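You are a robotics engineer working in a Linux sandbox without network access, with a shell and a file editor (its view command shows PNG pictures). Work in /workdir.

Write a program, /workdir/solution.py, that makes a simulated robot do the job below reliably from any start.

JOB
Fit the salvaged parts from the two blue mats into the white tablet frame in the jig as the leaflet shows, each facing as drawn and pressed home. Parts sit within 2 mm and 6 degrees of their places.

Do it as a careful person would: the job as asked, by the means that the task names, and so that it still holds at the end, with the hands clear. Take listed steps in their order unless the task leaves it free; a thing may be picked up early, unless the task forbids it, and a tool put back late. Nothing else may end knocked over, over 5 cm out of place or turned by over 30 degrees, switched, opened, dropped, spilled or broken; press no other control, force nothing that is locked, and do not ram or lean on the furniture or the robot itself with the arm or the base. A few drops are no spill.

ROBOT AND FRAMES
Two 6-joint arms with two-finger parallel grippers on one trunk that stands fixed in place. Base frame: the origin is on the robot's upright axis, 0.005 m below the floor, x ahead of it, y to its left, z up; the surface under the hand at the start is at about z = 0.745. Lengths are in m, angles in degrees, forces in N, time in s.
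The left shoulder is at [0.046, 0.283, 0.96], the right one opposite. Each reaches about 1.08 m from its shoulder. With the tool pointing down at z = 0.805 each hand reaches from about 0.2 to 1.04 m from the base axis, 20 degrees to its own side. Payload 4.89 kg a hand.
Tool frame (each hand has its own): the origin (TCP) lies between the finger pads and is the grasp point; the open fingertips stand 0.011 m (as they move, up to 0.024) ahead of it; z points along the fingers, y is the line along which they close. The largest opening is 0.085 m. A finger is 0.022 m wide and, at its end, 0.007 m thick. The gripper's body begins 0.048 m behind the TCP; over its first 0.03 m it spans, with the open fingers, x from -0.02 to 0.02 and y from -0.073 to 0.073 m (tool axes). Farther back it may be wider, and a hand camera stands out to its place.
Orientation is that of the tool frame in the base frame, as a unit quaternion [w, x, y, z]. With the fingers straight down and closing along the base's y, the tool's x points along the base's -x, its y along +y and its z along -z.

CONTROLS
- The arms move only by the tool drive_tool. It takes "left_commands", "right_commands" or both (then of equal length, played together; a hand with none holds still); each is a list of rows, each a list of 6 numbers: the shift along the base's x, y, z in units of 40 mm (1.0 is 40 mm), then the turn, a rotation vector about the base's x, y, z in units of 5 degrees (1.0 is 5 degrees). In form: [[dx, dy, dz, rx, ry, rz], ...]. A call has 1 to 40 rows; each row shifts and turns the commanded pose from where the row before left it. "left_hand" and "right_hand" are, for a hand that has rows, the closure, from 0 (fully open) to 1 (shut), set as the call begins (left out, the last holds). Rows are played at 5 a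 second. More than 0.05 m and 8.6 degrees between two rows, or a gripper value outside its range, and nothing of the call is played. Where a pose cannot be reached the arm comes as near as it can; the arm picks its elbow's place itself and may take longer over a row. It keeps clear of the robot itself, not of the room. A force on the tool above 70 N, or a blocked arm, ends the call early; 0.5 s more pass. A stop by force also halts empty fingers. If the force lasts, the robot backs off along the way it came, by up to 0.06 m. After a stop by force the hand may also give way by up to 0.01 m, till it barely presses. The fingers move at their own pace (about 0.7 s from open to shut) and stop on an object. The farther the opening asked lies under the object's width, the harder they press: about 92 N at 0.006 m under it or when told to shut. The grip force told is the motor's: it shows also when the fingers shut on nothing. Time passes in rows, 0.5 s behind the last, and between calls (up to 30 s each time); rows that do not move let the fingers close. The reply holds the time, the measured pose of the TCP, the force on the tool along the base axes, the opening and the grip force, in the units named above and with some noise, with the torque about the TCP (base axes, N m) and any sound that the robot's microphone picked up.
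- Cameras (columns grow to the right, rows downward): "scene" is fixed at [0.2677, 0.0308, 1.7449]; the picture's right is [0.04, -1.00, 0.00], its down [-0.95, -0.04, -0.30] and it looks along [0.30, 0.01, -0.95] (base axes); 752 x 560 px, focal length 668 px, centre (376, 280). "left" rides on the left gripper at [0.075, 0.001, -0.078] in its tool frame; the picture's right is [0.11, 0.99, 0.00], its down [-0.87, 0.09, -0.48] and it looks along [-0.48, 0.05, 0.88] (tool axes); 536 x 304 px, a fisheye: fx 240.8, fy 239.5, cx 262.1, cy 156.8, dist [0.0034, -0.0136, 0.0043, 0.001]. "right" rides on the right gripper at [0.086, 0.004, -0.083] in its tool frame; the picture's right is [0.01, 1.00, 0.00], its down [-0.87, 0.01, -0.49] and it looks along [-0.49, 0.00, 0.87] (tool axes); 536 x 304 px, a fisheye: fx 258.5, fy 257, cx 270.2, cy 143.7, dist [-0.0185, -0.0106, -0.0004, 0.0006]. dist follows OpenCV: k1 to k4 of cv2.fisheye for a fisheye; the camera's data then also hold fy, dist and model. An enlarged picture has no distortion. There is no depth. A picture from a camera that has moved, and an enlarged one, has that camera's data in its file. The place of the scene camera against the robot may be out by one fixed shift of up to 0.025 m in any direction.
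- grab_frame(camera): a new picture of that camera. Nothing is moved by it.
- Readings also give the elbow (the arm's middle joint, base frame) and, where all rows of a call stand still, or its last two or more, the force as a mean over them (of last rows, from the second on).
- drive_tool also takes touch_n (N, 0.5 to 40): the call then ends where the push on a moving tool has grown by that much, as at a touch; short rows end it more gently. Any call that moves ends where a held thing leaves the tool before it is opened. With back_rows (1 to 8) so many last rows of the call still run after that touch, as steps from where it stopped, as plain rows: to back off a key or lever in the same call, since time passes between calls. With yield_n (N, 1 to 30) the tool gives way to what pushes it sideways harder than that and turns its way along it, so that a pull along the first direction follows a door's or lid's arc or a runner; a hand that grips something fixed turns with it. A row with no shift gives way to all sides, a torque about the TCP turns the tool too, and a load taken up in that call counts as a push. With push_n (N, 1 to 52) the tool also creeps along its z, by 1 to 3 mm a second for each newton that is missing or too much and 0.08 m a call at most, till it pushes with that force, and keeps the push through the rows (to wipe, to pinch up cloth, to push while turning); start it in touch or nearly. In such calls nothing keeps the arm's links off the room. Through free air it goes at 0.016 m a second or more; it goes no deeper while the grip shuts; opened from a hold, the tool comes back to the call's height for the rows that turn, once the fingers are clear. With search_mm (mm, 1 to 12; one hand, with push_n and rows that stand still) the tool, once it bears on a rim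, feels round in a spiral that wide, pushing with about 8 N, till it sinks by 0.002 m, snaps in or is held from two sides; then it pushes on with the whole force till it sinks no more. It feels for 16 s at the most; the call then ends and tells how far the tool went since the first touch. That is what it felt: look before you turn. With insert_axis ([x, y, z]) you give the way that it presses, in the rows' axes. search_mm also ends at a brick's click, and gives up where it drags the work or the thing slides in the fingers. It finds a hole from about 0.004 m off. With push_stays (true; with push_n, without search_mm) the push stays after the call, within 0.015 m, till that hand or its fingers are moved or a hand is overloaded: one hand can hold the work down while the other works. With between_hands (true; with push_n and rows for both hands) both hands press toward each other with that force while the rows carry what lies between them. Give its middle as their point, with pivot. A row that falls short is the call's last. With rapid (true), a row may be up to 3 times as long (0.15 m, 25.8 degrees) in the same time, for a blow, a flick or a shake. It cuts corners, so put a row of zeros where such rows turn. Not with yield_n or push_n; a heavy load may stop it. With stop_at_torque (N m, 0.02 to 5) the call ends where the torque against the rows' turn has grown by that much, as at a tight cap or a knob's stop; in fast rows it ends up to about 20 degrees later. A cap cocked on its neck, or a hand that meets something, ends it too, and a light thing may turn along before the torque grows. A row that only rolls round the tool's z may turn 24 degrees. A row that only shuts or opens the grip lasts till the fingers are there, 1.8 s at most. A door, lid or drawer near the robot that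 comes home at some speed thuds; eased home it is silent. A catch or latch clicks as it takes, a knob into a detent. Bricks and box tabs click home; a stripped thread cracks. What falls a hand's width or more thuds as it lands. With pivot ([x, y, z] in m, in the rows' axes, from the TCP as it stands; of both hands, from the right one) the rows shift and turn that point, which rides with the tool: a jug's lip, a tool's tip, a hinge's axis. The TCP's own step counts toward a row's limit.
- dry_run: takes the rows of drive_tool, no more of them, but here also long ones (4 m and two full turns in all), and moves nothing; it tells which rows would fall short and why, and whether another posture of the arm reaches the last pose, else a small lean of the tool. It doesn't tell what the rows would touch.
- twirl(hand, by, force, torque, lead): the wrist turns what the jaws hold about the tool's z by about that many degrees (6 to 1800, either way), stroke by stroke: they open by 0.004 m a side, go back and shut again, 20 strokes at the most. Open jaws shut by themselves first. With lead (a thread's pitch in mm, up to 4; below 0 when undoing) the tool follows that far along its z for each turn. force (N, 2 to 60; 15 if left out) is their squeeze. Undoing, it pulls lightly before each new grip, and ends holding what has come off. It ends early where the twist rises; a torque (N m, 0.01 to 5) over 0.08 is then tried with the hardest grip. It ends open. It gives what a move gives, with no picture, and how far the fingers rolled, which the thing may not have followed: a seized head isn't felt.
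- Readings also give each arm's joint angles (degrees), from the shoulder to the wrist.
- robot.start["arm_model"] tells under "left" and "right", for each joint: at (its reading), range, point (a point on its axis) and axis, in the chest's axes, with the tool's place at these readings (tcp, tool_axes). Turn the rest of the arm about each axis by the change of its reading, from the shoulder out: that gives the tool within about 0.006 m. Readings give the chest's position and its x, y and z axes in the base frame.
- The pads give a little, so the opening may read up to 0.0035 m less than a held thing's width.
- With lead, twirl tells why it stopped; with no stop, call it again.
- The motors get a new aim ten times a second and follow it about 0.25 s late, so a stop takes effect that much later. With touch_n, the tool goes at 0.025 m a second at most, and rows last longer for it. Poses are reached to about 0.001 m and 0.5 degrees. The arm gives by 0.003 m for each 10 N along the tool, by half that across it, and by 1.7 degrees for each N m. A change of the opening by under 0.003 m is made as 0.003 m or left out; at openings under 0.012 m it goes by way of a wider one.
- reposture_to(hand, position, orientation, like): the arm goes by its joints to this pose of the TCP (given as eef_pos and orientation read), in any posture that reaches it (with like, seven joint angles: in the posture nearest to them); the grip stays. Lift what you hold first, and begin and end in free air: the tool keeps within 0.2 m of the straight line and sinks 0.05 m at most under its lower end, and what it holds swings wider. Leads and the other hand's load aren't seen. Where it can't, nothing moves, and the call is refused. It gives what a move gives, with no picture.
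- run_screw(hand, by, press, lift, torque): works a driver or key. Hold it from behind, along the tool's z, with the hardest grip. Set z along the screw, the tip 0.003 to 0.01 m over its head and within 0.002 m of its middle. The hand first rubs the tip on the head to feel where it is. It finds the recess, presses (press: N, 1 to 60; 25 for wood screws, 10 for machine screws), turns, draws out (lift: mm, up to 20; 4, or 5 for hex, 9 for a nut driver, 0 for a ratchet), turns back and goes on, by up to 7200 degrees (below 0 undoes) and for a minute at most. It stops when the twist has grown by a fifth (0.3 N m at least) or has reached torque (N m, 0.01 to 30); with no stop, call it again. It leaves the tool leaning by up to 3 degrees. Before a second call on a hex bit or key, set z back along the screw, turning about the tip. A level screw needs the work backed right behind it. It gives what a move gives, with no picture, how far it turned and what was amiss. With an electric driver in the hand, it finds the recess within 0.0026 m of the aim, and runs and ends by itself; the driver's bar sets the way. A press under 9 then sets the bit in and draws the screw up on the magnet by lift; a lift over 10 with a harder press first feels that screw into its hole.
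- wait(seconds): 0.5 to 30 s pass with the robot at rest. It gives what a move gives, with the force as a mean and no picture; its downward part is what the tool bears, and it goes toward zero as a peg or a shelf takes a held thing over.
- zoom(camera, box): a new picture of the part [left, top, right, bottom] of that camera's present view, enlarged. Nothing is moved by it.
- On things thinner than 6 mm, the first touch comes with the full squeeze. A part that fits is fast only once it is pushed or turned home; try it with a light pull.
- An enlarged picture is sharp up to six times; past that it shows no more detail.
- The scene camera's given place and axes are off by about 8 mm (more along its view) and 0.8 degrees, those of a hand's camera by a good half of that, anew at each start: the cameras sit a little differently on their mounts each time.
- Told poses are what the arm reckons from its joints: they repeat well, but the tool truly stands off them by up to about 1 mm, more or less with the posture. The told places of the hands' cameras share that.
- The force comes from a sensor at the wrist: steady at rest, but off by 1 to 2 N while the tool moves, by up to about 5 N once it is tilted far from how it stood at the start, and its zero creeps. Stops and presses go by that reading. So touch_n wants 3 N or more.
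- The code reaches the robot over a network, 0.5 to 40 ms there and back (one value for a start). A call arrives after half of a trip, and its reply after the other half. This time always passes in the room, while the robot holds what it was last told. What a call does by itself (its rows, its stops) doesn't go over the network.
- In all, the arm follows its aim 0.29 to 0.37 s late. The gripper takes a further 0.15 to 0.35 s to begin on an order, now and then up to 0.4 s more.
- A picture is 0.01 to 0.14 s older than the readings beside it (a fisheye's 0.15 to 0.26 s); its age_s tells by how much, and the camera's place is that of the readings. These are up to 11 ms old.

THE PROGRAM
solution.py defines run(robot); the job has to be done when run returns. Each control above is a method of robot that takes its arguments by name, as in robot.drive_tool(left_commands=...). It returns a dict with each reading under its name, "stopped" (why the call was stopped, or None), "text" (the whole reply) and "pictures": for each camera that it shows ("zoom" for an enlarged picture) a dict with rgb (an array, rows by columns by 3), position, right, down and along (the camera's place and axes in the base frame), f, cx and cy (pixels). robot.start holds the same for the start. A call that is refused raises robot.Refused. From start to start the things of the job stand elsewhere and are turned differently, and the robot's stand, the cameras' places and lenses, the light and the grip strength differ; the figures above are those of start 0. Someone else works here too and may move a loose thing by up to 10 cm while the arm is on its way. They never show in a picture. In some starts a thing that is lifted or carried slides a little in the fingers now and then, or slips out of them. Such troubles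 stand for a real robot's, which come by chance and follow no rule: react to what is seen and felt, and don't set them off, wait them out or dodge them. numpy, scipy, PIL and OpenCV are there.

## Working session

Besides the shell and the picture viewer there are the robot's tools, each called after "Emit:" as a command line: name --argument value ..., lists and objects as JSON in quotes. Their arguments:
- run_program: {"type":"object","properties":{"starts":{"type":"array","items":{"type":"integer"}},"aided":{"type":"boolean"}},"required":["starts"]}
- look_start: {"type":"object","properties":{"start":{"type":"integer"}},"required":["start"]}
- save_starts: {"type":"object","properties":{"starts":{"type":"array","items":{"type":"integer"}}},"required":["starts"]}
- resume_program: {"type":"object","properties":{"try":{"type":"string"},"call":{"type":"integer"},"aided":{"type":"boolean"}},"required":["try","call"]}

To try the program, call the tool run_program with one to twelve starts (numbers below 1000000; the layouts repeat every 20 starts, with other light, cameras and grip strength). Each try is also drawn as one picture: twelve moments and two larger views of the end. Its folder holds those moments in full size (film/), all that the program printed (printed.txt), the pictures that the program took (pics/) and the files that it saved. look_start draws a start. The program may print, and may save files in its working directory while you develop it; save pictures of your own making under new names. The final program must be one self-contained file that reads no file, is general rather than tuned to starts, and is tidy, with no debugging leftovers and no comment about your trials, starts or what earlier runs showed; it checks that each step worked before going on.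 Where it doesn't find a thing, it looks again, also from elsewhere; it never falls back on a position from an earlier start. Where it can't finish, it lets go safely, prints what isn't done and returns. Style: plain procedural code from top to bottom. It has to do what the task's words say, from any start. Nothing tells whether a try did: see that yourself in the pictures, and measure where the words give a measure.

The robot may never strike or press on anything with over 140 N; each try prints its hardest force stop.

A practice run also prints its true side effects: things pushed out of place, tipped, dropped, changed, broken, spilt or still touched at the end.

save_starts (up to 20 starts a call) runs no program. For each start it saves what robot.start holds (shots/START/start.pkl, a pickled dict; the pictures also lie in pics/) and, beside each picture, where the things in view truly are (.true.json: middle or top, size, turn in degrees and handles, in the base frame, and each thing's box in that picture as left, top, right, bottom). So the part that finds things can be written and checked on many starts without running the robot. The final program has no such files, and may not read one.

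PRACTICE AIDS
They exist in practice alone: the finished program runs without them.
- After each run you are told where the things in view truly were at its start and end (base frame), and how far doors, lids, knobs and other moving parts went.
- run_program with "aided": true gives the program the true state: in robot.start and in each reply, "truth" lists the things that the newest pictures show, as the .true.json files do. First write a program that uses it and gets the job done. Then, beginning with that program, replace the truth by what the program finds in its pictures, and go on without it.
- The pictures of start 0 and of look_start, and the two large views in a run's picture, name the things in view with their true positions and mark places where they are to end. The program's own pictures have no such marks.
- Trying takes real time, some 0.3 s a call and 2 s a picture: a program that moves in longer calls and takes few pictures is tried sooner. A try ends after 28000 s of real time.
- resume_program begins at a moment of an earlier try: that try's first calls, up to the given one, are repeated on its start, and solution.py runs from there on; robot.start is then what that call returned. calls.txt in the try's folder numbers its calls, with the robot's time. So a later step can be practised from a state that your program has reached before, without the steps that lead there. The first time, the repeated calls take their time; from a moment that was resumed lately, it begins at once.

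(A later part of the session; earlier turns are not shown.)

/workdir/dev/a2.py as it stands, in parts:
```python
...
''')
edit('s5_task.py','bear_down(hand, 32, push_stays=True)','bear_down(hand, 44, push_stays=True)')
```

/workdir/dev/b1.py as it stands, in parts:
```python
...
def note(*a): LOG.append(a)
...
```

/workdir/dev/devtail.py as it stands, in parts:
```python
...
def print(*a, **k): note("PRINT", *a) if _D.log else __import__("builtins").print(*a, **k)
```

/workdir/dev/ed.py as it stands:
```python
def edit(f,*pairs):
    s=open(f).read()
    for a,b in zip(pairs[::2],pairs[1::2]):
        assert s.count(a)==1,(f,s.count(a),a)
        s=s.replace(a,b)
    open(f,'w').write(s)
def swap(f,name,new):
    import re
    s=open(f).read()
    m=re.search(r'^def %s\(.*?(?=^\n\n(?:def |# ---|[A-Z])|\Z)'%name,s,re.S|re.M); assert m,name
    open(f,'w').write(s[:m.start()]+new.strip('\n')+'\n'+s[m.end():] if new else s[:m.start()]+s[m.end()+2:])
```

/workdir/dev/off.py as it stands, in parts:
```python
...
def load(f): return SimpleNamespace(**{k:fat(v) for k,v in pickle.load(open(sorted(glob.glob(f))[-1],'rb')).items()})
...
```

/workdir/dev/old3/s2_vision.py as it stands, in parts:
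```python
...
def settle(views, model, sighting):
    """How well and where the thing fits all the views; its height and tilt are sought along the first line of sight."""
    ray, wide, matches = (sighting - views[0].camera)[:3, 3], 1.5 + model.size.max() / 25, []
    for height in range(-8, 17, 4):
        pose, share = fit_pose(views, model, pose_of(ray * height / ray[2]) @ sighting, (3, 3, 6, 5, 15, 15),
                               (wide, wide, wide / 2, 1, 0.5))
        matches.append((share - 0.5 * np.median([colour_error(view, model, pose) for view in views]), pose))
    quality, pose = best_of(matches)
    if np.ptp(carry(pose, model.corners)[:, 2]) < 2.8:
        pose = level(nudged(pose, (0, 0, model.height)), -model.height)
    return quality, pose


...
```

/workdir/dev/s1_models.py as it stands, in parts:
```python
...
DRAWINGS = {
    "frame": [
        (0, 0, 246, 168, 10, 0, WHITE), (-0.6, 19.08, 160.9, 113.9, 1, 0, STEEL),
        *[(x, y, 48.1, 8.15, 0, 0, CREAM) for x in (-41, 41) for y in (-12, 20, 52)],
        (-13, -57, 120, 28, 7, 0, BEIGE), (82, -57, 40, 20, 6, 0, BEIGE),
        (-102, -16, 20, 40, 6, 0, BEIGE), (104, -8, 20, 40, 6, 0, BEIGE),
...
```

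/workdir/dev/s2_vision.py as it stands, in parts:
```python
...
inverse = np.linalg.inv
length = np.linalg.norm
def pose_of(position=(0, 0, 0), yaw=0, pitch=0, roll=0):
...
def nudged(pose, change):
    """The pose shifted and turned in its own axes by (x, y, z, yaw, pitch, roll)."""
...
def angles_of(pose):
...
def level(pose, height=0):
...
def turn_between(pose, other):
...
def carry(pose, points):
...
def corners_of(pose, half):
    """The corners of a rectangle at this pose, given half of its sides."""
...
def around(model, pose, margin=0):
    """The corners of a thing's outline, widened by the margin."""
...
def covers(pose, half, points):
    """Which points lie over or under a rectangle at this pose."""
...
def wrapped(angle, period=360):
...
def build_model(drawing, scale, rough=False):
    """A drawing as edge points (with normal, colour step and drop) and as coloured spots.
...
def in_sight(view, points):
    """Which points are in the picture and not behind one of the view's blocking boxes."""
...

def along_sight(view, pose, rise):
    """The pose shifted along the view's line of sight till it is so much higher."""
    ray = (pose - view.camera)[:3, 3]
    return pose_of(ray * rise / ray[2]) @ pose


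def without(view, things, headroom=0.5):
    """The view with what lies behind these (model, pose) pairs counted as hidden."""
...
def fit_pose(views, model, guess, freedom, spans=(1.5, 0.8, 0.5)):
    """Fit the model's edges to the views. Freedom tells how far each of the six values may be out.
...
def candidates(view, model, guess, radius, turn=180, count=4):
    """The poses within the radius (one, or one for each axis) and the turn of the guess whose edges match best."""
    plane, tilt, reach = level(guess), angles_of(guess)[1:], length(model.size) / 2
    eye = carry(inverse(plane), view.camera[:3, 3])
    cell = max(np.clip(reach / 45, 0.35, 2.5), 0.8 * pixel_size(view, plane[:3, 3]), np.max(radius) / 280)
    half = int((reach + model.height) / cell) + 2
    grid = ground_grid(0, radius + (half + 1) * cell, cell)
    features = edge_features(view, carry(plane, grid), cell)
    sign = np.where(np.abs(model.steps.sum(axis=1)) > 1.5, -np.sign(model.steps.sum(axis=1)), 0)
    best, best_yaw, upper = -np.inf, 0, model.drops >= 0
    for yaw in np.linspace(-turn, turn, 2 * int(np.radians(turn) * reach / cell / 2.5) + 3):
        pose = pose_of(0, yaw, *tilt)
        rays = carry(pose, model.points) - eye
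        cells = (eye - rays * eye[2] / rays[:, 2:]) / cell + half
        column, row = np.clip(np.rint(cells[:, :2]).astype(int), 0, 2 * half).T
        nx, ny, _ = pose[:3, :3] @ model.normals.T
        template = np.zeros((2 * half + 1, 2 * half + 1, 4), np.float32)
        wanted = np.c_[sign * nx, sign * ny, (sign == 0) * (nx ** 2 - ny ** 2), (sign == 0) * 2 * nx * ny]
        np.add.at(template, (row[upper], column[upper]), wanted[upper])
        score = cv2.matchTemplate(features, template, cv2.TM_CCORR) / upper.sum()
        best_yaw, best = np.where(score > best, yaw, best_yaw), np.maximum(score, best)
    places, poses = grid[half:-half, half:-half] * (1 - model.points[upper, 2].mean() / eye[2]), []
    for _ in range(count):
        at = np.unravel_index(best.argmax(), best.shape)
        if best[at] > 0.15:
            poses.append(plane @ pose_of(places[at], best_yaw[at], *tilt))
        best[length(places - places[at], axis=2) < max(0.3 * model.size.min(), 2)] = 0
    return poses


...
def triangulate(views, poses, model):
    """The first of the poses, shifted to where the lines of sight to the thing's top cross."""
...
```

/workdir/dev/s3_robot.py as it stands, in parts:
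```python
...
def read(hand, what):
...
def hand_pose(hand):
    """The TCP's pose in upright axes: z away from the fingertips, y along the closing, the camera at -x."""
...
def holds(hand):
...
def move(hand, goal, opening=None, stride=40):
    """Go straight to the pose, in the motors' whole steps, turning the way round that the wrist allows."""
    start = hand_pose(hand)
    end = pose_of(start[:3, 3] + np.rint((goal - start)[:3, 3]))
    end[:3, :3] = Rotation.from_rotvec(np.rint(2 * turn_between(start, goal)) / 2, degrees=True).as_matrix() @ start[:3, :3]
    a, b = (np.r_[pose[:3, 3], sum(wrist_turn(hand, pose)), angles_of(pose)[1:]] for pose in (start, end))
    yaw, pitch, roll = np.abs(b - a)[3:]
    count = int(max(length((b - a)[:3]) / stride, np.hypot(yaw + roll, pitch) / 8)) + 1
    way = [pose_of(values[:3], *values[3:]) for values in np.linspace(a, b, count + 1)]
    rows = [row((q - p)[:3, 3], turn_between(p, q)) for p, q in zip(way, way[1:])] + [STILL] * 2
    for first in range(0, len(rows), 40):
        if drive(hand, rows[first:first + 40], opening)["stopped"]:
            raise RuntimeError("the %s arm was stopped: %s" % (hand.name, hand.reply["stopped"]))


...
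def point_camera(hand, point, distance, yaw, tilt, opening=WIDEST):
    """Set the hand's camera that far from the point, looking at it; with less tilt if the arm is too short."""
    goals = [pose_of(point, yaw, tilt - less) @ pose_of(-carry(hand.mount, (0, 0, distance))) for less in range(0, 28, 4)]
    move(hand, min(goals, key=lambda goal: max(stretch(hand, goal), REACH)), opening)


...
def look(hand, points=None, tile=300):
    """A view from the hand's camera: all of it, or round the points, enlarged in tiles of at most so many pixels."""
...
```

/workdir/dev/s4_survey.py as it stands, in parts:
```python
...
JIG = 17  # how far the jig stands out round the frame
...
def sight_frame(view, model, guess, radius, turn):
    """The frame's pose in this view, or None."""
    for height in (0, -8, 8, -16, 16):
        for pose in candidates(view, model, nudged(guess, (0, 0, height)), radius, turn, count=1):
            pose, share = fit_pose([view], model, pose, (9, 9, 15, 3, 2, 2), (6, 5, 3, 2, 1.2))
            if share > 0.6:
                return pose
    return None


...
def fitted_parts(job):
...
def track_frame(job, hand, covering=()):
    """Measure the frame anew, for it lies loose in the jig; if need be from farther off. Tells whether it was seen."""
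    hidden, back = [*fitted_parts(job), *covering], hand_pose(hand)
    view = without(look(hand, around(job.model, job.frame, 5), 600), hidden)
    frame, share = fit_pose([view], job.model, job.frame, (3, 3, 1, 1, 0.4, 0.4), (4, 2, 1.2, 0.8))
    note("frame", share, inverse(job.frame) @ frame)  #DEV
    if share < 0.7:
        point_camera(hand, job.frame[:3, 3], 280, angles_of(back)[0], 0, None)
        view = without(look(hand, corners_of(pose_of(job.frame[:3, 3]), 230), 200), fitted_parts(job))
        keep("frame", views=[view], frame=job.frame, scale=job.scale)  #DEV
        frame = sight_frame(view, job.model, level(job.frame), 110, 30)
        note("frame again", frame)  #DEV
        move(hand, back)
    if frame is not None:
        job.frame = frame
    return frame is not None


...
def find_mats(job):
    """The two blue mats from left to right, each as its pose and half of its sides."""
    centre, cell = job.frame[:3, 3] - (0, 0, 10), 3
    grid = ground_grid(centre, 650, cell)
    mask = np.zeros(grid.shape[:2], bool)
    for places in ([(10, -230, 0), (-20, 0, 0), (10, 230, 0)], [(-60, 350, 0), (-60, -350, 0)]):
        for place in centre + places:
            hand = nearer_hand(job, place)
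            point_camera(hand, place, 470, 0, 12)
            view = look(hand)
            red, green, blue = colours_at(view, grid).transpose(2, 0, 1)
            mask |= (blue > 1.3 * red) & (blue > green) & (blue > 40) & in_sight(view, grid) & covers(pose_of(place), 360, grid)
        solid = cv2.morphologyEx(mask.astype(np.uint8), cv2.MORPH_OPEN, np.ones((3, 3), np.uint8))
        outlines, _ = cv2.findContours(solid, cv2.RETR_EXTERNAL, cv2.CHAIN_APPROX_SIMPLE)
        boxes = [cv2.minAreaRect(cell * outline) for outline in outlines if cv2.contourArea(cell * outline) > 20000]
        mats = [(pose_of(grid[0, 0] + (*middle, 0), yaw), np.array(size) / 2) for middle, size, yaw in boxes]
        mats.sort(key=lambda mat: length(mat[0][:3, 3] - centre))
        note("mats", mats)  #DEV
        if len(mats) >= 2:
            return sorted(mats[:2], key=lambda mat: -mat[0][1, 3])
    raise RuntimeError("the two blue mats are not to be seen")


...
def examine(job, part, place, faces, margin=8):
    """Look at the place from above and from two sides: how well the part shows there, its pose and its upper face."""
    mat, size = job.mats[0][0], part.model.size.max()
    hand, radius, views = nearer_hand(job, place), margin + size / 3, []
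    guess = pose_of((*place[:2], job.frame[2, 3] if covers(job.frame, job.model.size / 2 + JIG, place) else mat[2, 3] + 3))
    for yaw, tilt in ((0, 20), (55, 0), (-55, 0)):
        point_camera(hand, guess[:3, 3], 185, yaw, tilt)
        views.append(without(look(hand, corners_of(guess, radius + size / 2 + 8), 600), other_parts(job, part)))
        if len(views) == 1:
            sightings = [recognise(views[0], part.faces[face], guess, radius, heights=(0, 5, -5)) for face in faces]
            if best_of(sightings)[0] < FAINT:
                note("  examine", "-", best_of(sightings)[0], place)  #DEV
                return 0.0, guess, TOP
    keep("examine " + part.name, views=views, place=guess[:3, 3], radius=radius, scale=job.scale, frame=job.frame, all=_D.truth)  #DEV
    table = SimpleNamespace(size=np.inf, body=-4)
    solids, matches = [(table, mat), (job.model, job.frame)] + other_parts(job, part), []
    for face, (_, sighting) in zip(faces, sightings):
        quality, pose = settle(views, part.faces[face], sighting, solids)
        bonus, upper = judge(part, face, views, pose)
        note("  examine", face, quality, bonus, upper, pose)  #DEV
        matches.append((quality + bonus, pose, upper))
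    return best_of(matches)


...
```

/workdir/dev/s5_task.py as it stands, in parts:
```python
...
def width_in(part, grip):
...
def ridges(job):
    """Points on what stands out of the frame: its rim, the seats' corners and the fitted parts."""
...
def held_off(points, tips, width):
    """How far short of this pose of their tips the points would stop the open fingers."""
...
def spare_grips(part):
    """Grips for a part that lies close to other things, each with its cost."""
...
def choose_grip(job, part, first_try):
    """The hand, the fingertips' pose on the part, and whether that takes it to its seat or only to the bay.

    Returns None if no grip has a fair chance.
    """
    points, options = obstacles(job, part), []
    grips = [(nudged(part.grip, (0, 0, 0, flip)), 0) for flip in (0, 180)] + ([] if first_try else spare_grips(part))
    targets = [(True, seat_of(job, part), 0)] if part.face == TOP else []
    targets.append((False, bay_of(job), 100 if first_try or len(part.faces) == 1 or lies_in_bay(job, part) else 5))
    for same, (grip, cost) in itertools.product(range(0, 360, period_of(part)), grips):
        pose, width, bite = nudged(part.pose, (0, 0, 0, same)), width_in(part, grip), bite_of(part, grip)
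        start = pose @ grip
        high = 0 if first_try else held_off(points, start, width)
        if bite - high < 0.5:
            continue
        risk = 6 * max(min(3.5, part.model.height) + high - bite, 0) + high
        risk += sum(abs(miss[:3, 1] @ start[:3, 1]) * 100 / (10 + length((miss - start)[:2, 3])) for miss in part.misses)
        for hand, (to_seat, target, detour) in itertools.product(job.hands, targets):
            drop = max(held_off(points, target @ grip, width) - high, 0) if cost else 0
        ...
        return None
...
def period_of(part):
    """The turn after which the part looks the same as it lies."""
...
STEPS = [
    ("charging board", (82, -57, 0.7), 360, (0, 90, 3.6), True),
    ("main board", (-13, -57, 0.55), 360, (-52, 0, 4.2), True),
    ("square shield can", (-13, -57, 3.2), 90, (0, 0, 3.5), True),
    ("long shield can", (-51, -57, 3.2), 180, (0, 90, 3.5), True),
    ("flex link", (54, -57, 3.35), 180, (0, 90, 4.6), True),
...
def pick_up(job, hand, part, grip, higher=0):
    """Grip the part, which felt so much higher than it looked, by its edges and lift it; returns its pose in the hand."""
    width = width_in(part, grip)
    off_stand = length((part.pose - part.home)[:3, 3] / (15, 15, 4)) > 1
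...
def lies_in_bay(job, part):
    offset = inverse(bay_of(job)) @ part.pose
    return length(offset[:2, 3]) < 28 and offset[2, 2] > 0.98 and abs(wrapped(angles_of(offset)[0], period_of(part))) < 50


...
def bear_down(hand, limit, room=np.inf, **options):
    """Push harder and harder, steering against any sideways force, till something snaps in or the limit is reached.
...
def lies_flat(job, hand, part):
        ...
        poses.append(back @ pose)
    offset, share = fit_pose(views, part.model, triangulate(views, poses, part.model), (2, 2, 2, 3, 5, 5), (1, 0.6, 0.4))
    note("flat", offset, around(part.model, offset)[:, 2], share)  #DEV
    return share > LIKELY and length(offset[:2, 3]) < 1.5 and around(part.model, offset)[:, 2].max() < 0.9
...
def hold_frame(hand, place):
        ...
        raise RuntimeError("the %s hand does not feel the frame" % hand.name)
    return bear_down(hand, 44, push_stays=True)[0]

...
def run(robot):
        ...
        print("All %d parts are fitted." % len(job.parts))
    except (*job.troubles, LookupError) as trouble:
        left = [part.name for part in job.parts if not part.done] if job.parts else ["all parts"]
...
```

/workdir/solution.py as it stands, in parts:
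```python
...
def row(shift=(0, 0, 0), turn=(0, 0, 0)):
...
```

```bash
cd /workdir/dev; mkdir -p old6; cp s[1-5]_*.py old6/; cat > a.py <<'E'
from ed import *
edit('s5_task.py',
"return bear_down(hand, 44, push_stays=True)[0]","return bear_down(hand, 32, push_stays=True)[0]",
"""    grips = [(nudged(part.grip, (0, 0, 0, flip)), 0) for flip in (0, 180)] + ([] if first_try else spare_grips(part))
""",
"""    free = first_try and held_off(ridges(job), part.pose @ part.grip, width_in(part, part.grip)) < 1
    grips = [(nudged(part.grip, (0, 0, 0, flip)), 0) for flip in (0, 180)] + ([] if free else spare_grips(part))
""",
"high = 0 if first_try else held_off(points, start, width)","high = 0 if free else held_off(points, start, width)")
edit('s4_survey.py',
"""    hidden, back = [*fitted_parts(job), *covering], hand_pose(hand)
    view = without(look(hand, around(job.model, job.frame, 5), 600), hidden)
""",
"""    fitted, back = fitted_parts(job), hand_pose(hand)
    view = without(look(hand, around(job.model, job.frame, 5), 600), [*fitted, *covering])
""",
"""        view = without(look(hand, corners_of(pose_of(job.frame[:3, 3]), 230), 200), fitted_parts(job))
""",
"""        carried = [(model, hand_pose(hand) @ inverse(back) @ pose) for model, pose in covering if holds(hand)]
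        view = without(look(hand, corners_of(pose_of(job.frame[:3, 3]), 230), 200), fitted + carried)
""")
E
python3 a.py; cat > a.py <<'E'
exec(open('/workdir/dev/off.py').read())
r='../runs/034_start299'
k=load(r+'/k0803_frame.pkl'); h=load(r+'/k08*hover*')
print(sorted(glob.glob(r+'/k0[78]*hover*')))
v=k.views[0]; tool=v.blockers[0][0]
m=build_model(DRAWINGS['frame'],k.scale); PM=[build_model(DRAWINGS[s[0]],k.scale) for s in STEPS]
fitted=[(PM[j],k.frame@pose_of(np.multiply(STEPS[j][1],k.scale))) for j in range(14)]
v=without(v,fitted+[(PM[14],tool@pose_of((-.23,0,-19.64),90))])
p=sight_frame(v,m,level(k.frame),110,30); note(p if p is None else inverse(k.frame)@p)
p,s=fit_pose([v],m,k.frame,(3,3,1,1,.4,.4),(4,2,1.2,.8)); note(s,inverse(k.frame)@p)
for c in candidates(v,m,level(k.frame),110,30,4): note(inverse(k.frame)@c)
E
python3 a.py
```

```text
['../runs/034_start299/k0744_hover_battery.pkl', '../runs/034_start299/k0833_hover_battery.pkl']
0 0 None
0 0 0.963 <0.12 0.20 0.26 | 0.04 -0.16 -0.07>
0 0 <35.00 94.99 1.16 | 0.01 0.36 0.83>
0 0 <-22.50 94.99 1.53 | 0.01 0.36 0.83>
0 0 <0.00 0.00 -0.00 | 0.01 0.36 0.83>
0 0 <87.50 95.00 0.83 | 0.01 0.36 0.83>
```

```bash
cd /workdir/dev; python3 - <<'E'
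from ed import *
edit('s4_survey.py',"nudged(guess, (0, 0, height)), radius, turn, count=1):","nudged(guess, (0, 0, height)), radius, turn):")
E
python3 a.py | head -3; awk 'length>120 && !/#DEV/{print FILENAME": "FNR": "length}' s[1-5]_*.py; ls ../shots | head -50 | tr '\n' ' '; ls ../runs/034_start299 | grep -v pkl; ls ../runs/034_start299/film | head -3
```

```text
['../runs/034_start299/k0744_hover_battery.pkl', '../runs/034_start299/k0833_hover_battery.pkl']
0 0 <0.11 0.20 0.28 | 0.05 -0.18 -0.07>
0 0 0.963 <0.12 0.20 0.26 | 0.04 -0.16 -0.07>
s3_robot.py: 84: 124
s3_robot.py: 108: 122
s4_survey.py: 119: 128
s4_survey.py: 191: 123
s5_task.py: 110: 121
s5_task.py: 200: 122
s5_task.py: 270: 122
s5_task.py: 377: 121
0 1 10 11 12 13 14 15 16 17 18 19 2 3 4 5 6 7 8 9 calls.txt
film
film.png
log.txt
pics
printed.txt
solution.py
00_0s.png
01_37s.png
02_90s.png
```

```bash
cd /workdir/dev; python3 - <<'E'
from ed import *
edit('s3_robot.py',
"""    end[:3, :3] = Rotation.from_rotvec(np.rint(2 * turn_between(start, goal)) / 2, degrees=True).as_matrix() @ start[:3, :3]
""",
"""    turn = Rotation.from_rotvec(np.rint(2 * turn_between(start, goal)) / 2, degrees=True)
    end[:3, :3] = turn.as_matrix() @ start[:3, :3]
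""",
"""    goals = [pose_of(point, yaw, tilt - less) @ pose_of(-carry(hand.mount, (0, 0, distance))) for less in range(0, 28, 4)]
""",
"""    back = pose_of(-carry(hand.mount, (0, 0, distance)))
    goals = [pose_of(point, yaw, tilt - less) @ back for less in range(0, 28, 4)]
""")
edit('s4_survey.py',
"""            mask |= (blue > 1.3 * red) & (blue > green) & (blue > 40) & in_sight(view, grid) & covers(pose_of(place), 360, grid)
""",
"""            near = in_sight(view, grid) & covers(pose_of(place), 360, grid)
            mask |= near & (blue > 1.3 * red) & (blue > green) & (blue > 40)
""",
"""    guess = pose_of((*place[:2], job.frame[2, 3] if covers(job.frame, job.model.size / 2 + JIG, place) else mat[2, 3] + 3))
""",
"""    on_jig = covers(job.frame, job.model.size / 2 + JIG, place)
    guess = pose_of((*place[:2], job.frame[2, 3] if on_jig else mat[2, 3] + 3))
""")
edit('s5_task.py',
"""        risk += sum(abs(miss[:3, 1] @ start[:3, 1]) * 100 / (10 + length((miss - start)[:2, 3])) for miss in part.misses)
""",
"""        for miss in part.misses:
            risk += abs(miss[:3, 1] @ start[:3, 1]) * 100 / (10 + length((miss - start)[:2, 3]))
""",
'''    """Grip the part, which felt so much higher than it looked, by its edges and lift it; returns its pose in the hand."""
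''',
'''    """Grip the part, which felt so much higher than it looked, and lift it; returns its pose in the hand."""
''',
"""    offset, share = fit_pose(views, part.model, triangulate(views, poses, part.model), (2, 2, 2, 3, 5, 5), (1, 0.6, 0.4))
""",
"""    offset = triangulate(views, poses, part.model)
    offset, share = fit_pose(views, part.model, offset, (2, 2, 2, 3, 5, 5), (1, 0.6, 0.4))
""")
E
cat > final.sh <<'E'
#!/bin/bash
# clean build
cd /workdir/dev; (cat s1_models.py; echo; echo; cat s2_vision.py; echo; cat s3_robot.py; echo; cat s4_survey.py s5_task.py) | grep -v '#DEV$' > ../solution.py
python3 - <<'P'
import ast,builtins,re
s=open('/workdir/solution.py').read(); t=ast.parse(s)
top={n.name for n in t.body if isinstance(n,ast.FunctionDef)}
for n in t.body:
    if isinstance(n,ast.Assign): top|={x.id for x in ast.walk(n) if isinstance(x,ast.Name) and isinstance(x.ctx,ast.Store)}
    if isinstance(n,(ast.Import,ast.ImportFrom)): top|={a.asname or a.name for a in n.names}
loads={x.id for x in ast.walk(t) if isinstance(x,ast.Name) and isinstance(x.ctx,ast.Load)}
print('unused top',top-loads)
for f in t.body:
    if isinstance(f,ast.FunctionDef):
        st={x.id for x in ast.walk(f) if isinstance(x,ast.Name) and isinstance(x.ctx,ast.Store)}|{x.arg for x in ast.walk(f) if isinstance(x,ast.arg)}|{x.name for x in ast.walk(f) if isinstance(x,ast.FunctionDef) and x is not f}
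        ld={x.id for x in ast.walk(f) if isinstance(x,ast.Name) and isinstance(x.ctx,ast.Load)}
        if st-ld-{'_'}: print(f.name,'unused',st-ld-{'_'})
        if ld-st-top-set(dir(builtins)): print(f.name,'undefined',ld-st-top-set(dir(builtins)))
        if st&top: print(f.name,'shadows',st&top)
attrs={k.arg for x in ast.walk(t) if isinstance(x,ast.Call) and getattr(x.func,'id','')=='SimpleNamespace' for k in x.keywords if k.arg}
print('unused attrs',attrs-{x.attr for x in ast.walk(t) if isinstance(x,ast.Attribute) and isinstance(x.ctx,ast.Load)})
print('long',[i+1 for i,l in enumerate(s.split('\n')) if len(l)>120],'lines',s.count('\n'),'blank3',len(re.findall(r'\n{4}',s)))
P
E
chmod +x final.sh; ./final.sh; grep -n -B3 -A1 '^# ---' ../solution.py | cut -c1-80
```

```text
unused top {'run'}
mirrored shadows {'x', 'y'}
faces_of shadows {'colour'}
outside_by shadows {'x', 'y'}
border_of shadows {'x', 'y'}
build_model shadows {'size'}
along_sight shadows {'rise'}
ground_grid shadows {'x', 'y'}
candidates shadows {'row'}
settle shadows {'colour'}
wrist_turn shadows {'x', 'y'}
stitched shadows {'x', 'y'}
look shadows {'size'}
spot_frame shadows {'x', 'y'}
find_mats shadows {'size'}
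examine shadows {'size'}
changed_places shadows {'size'}
obstacles shadows {'size'}
held_off shadows {'x', 'y'}
bite_of shadows {'x', 'y'}
reach_cost shadows {'x', 'y'}
fit_part undefined {'trouble'}
run undefined {'trouble'}
unused attrs set()
long [1196] lines 1447 blank3 0
10-from scipy.optimize import least_squares
11-from scipy.spatial.transform import Rotation
12-
13:# ---------------------------------------------------------------- what the t
14-
--
94-    return [drawing, [(0, 0, long, body, 0, short, colour)], [(0, 0, long, sh
95-
96-
97:# ---------------------------------------------------------------- geometry
98-
--
224-                           sides=sides, spots=spots, colours=colours[owner])
225-
226-
227:# ---------------------------------------------------------------- seeing
228-
--
482-    return roundness.max() / (np.median(np.abs(xx + yy)) + 0.001)
483-
484-
485:# ---------------------------------------------------------------- the hands
486-
--
657-                           blockers=gripper_boxes(tool, opening_of(hand)))
658-
659-
660:# ---------------------------------------------------------------- finding t
661-
--
933-    yield part.home[:3, 3], 35, 0.1
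934-
935-
936:# ---------------------------------------------------------------- choosing 
937-
--
1057-    return {TOP: part.period, SIDE: 180, BACK: min(part.period, 180)}[part.
1058-
1059-
1060:# ---------------------------------------------------------------- fitting 
1061-
```

```bash
cd /workdir/dev; sed -n 1196p ../solution.py; python3 - <<'E'
from ed import *
edit('s2_vision.py',
"def along_sight(view, pose, rise):","def along_sight(view, pose, height):",
"pose_of(ray * rise / ray[2])","pose_of(ray * height / ray[2])",
"column, row = np.clip(","columns, rows = np.clip(",
"(row[upper], column[upper])","(rows[upper], columns[upper])")
edit('s5_task.py',
"""    return length(offset[:2, 3]) < 28 and offset[2, 2] > 0.98 and abs(wrapped(angles_of(offset)[0], period_of(part))) < 50
""",
"""    turned = wrapped(angles_of(offset)[0], period_of(part))
    return length(offset[:2, 3]) < 28 and offset[2, 2] > 0.98 and abs(turned) < 50
""",
"    except (*job.troubles, LookupError) as trouble:","    except Exception as trouble:")
E
./final.sh | grep -v shadows; cp ../solution.py clean7.py
```

```text
    return length(offset[:2, 3]) < 28 and offset[2, 2] > 0.98 and abs(wrapped(angles_of(offset)[0], period_of(part))) < 50
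unused top {'run'}
fit_part undefined {'trouble'}
run undefined {'trouble'}
unused attrs set()
long [] lines 1448 blank3 0
```

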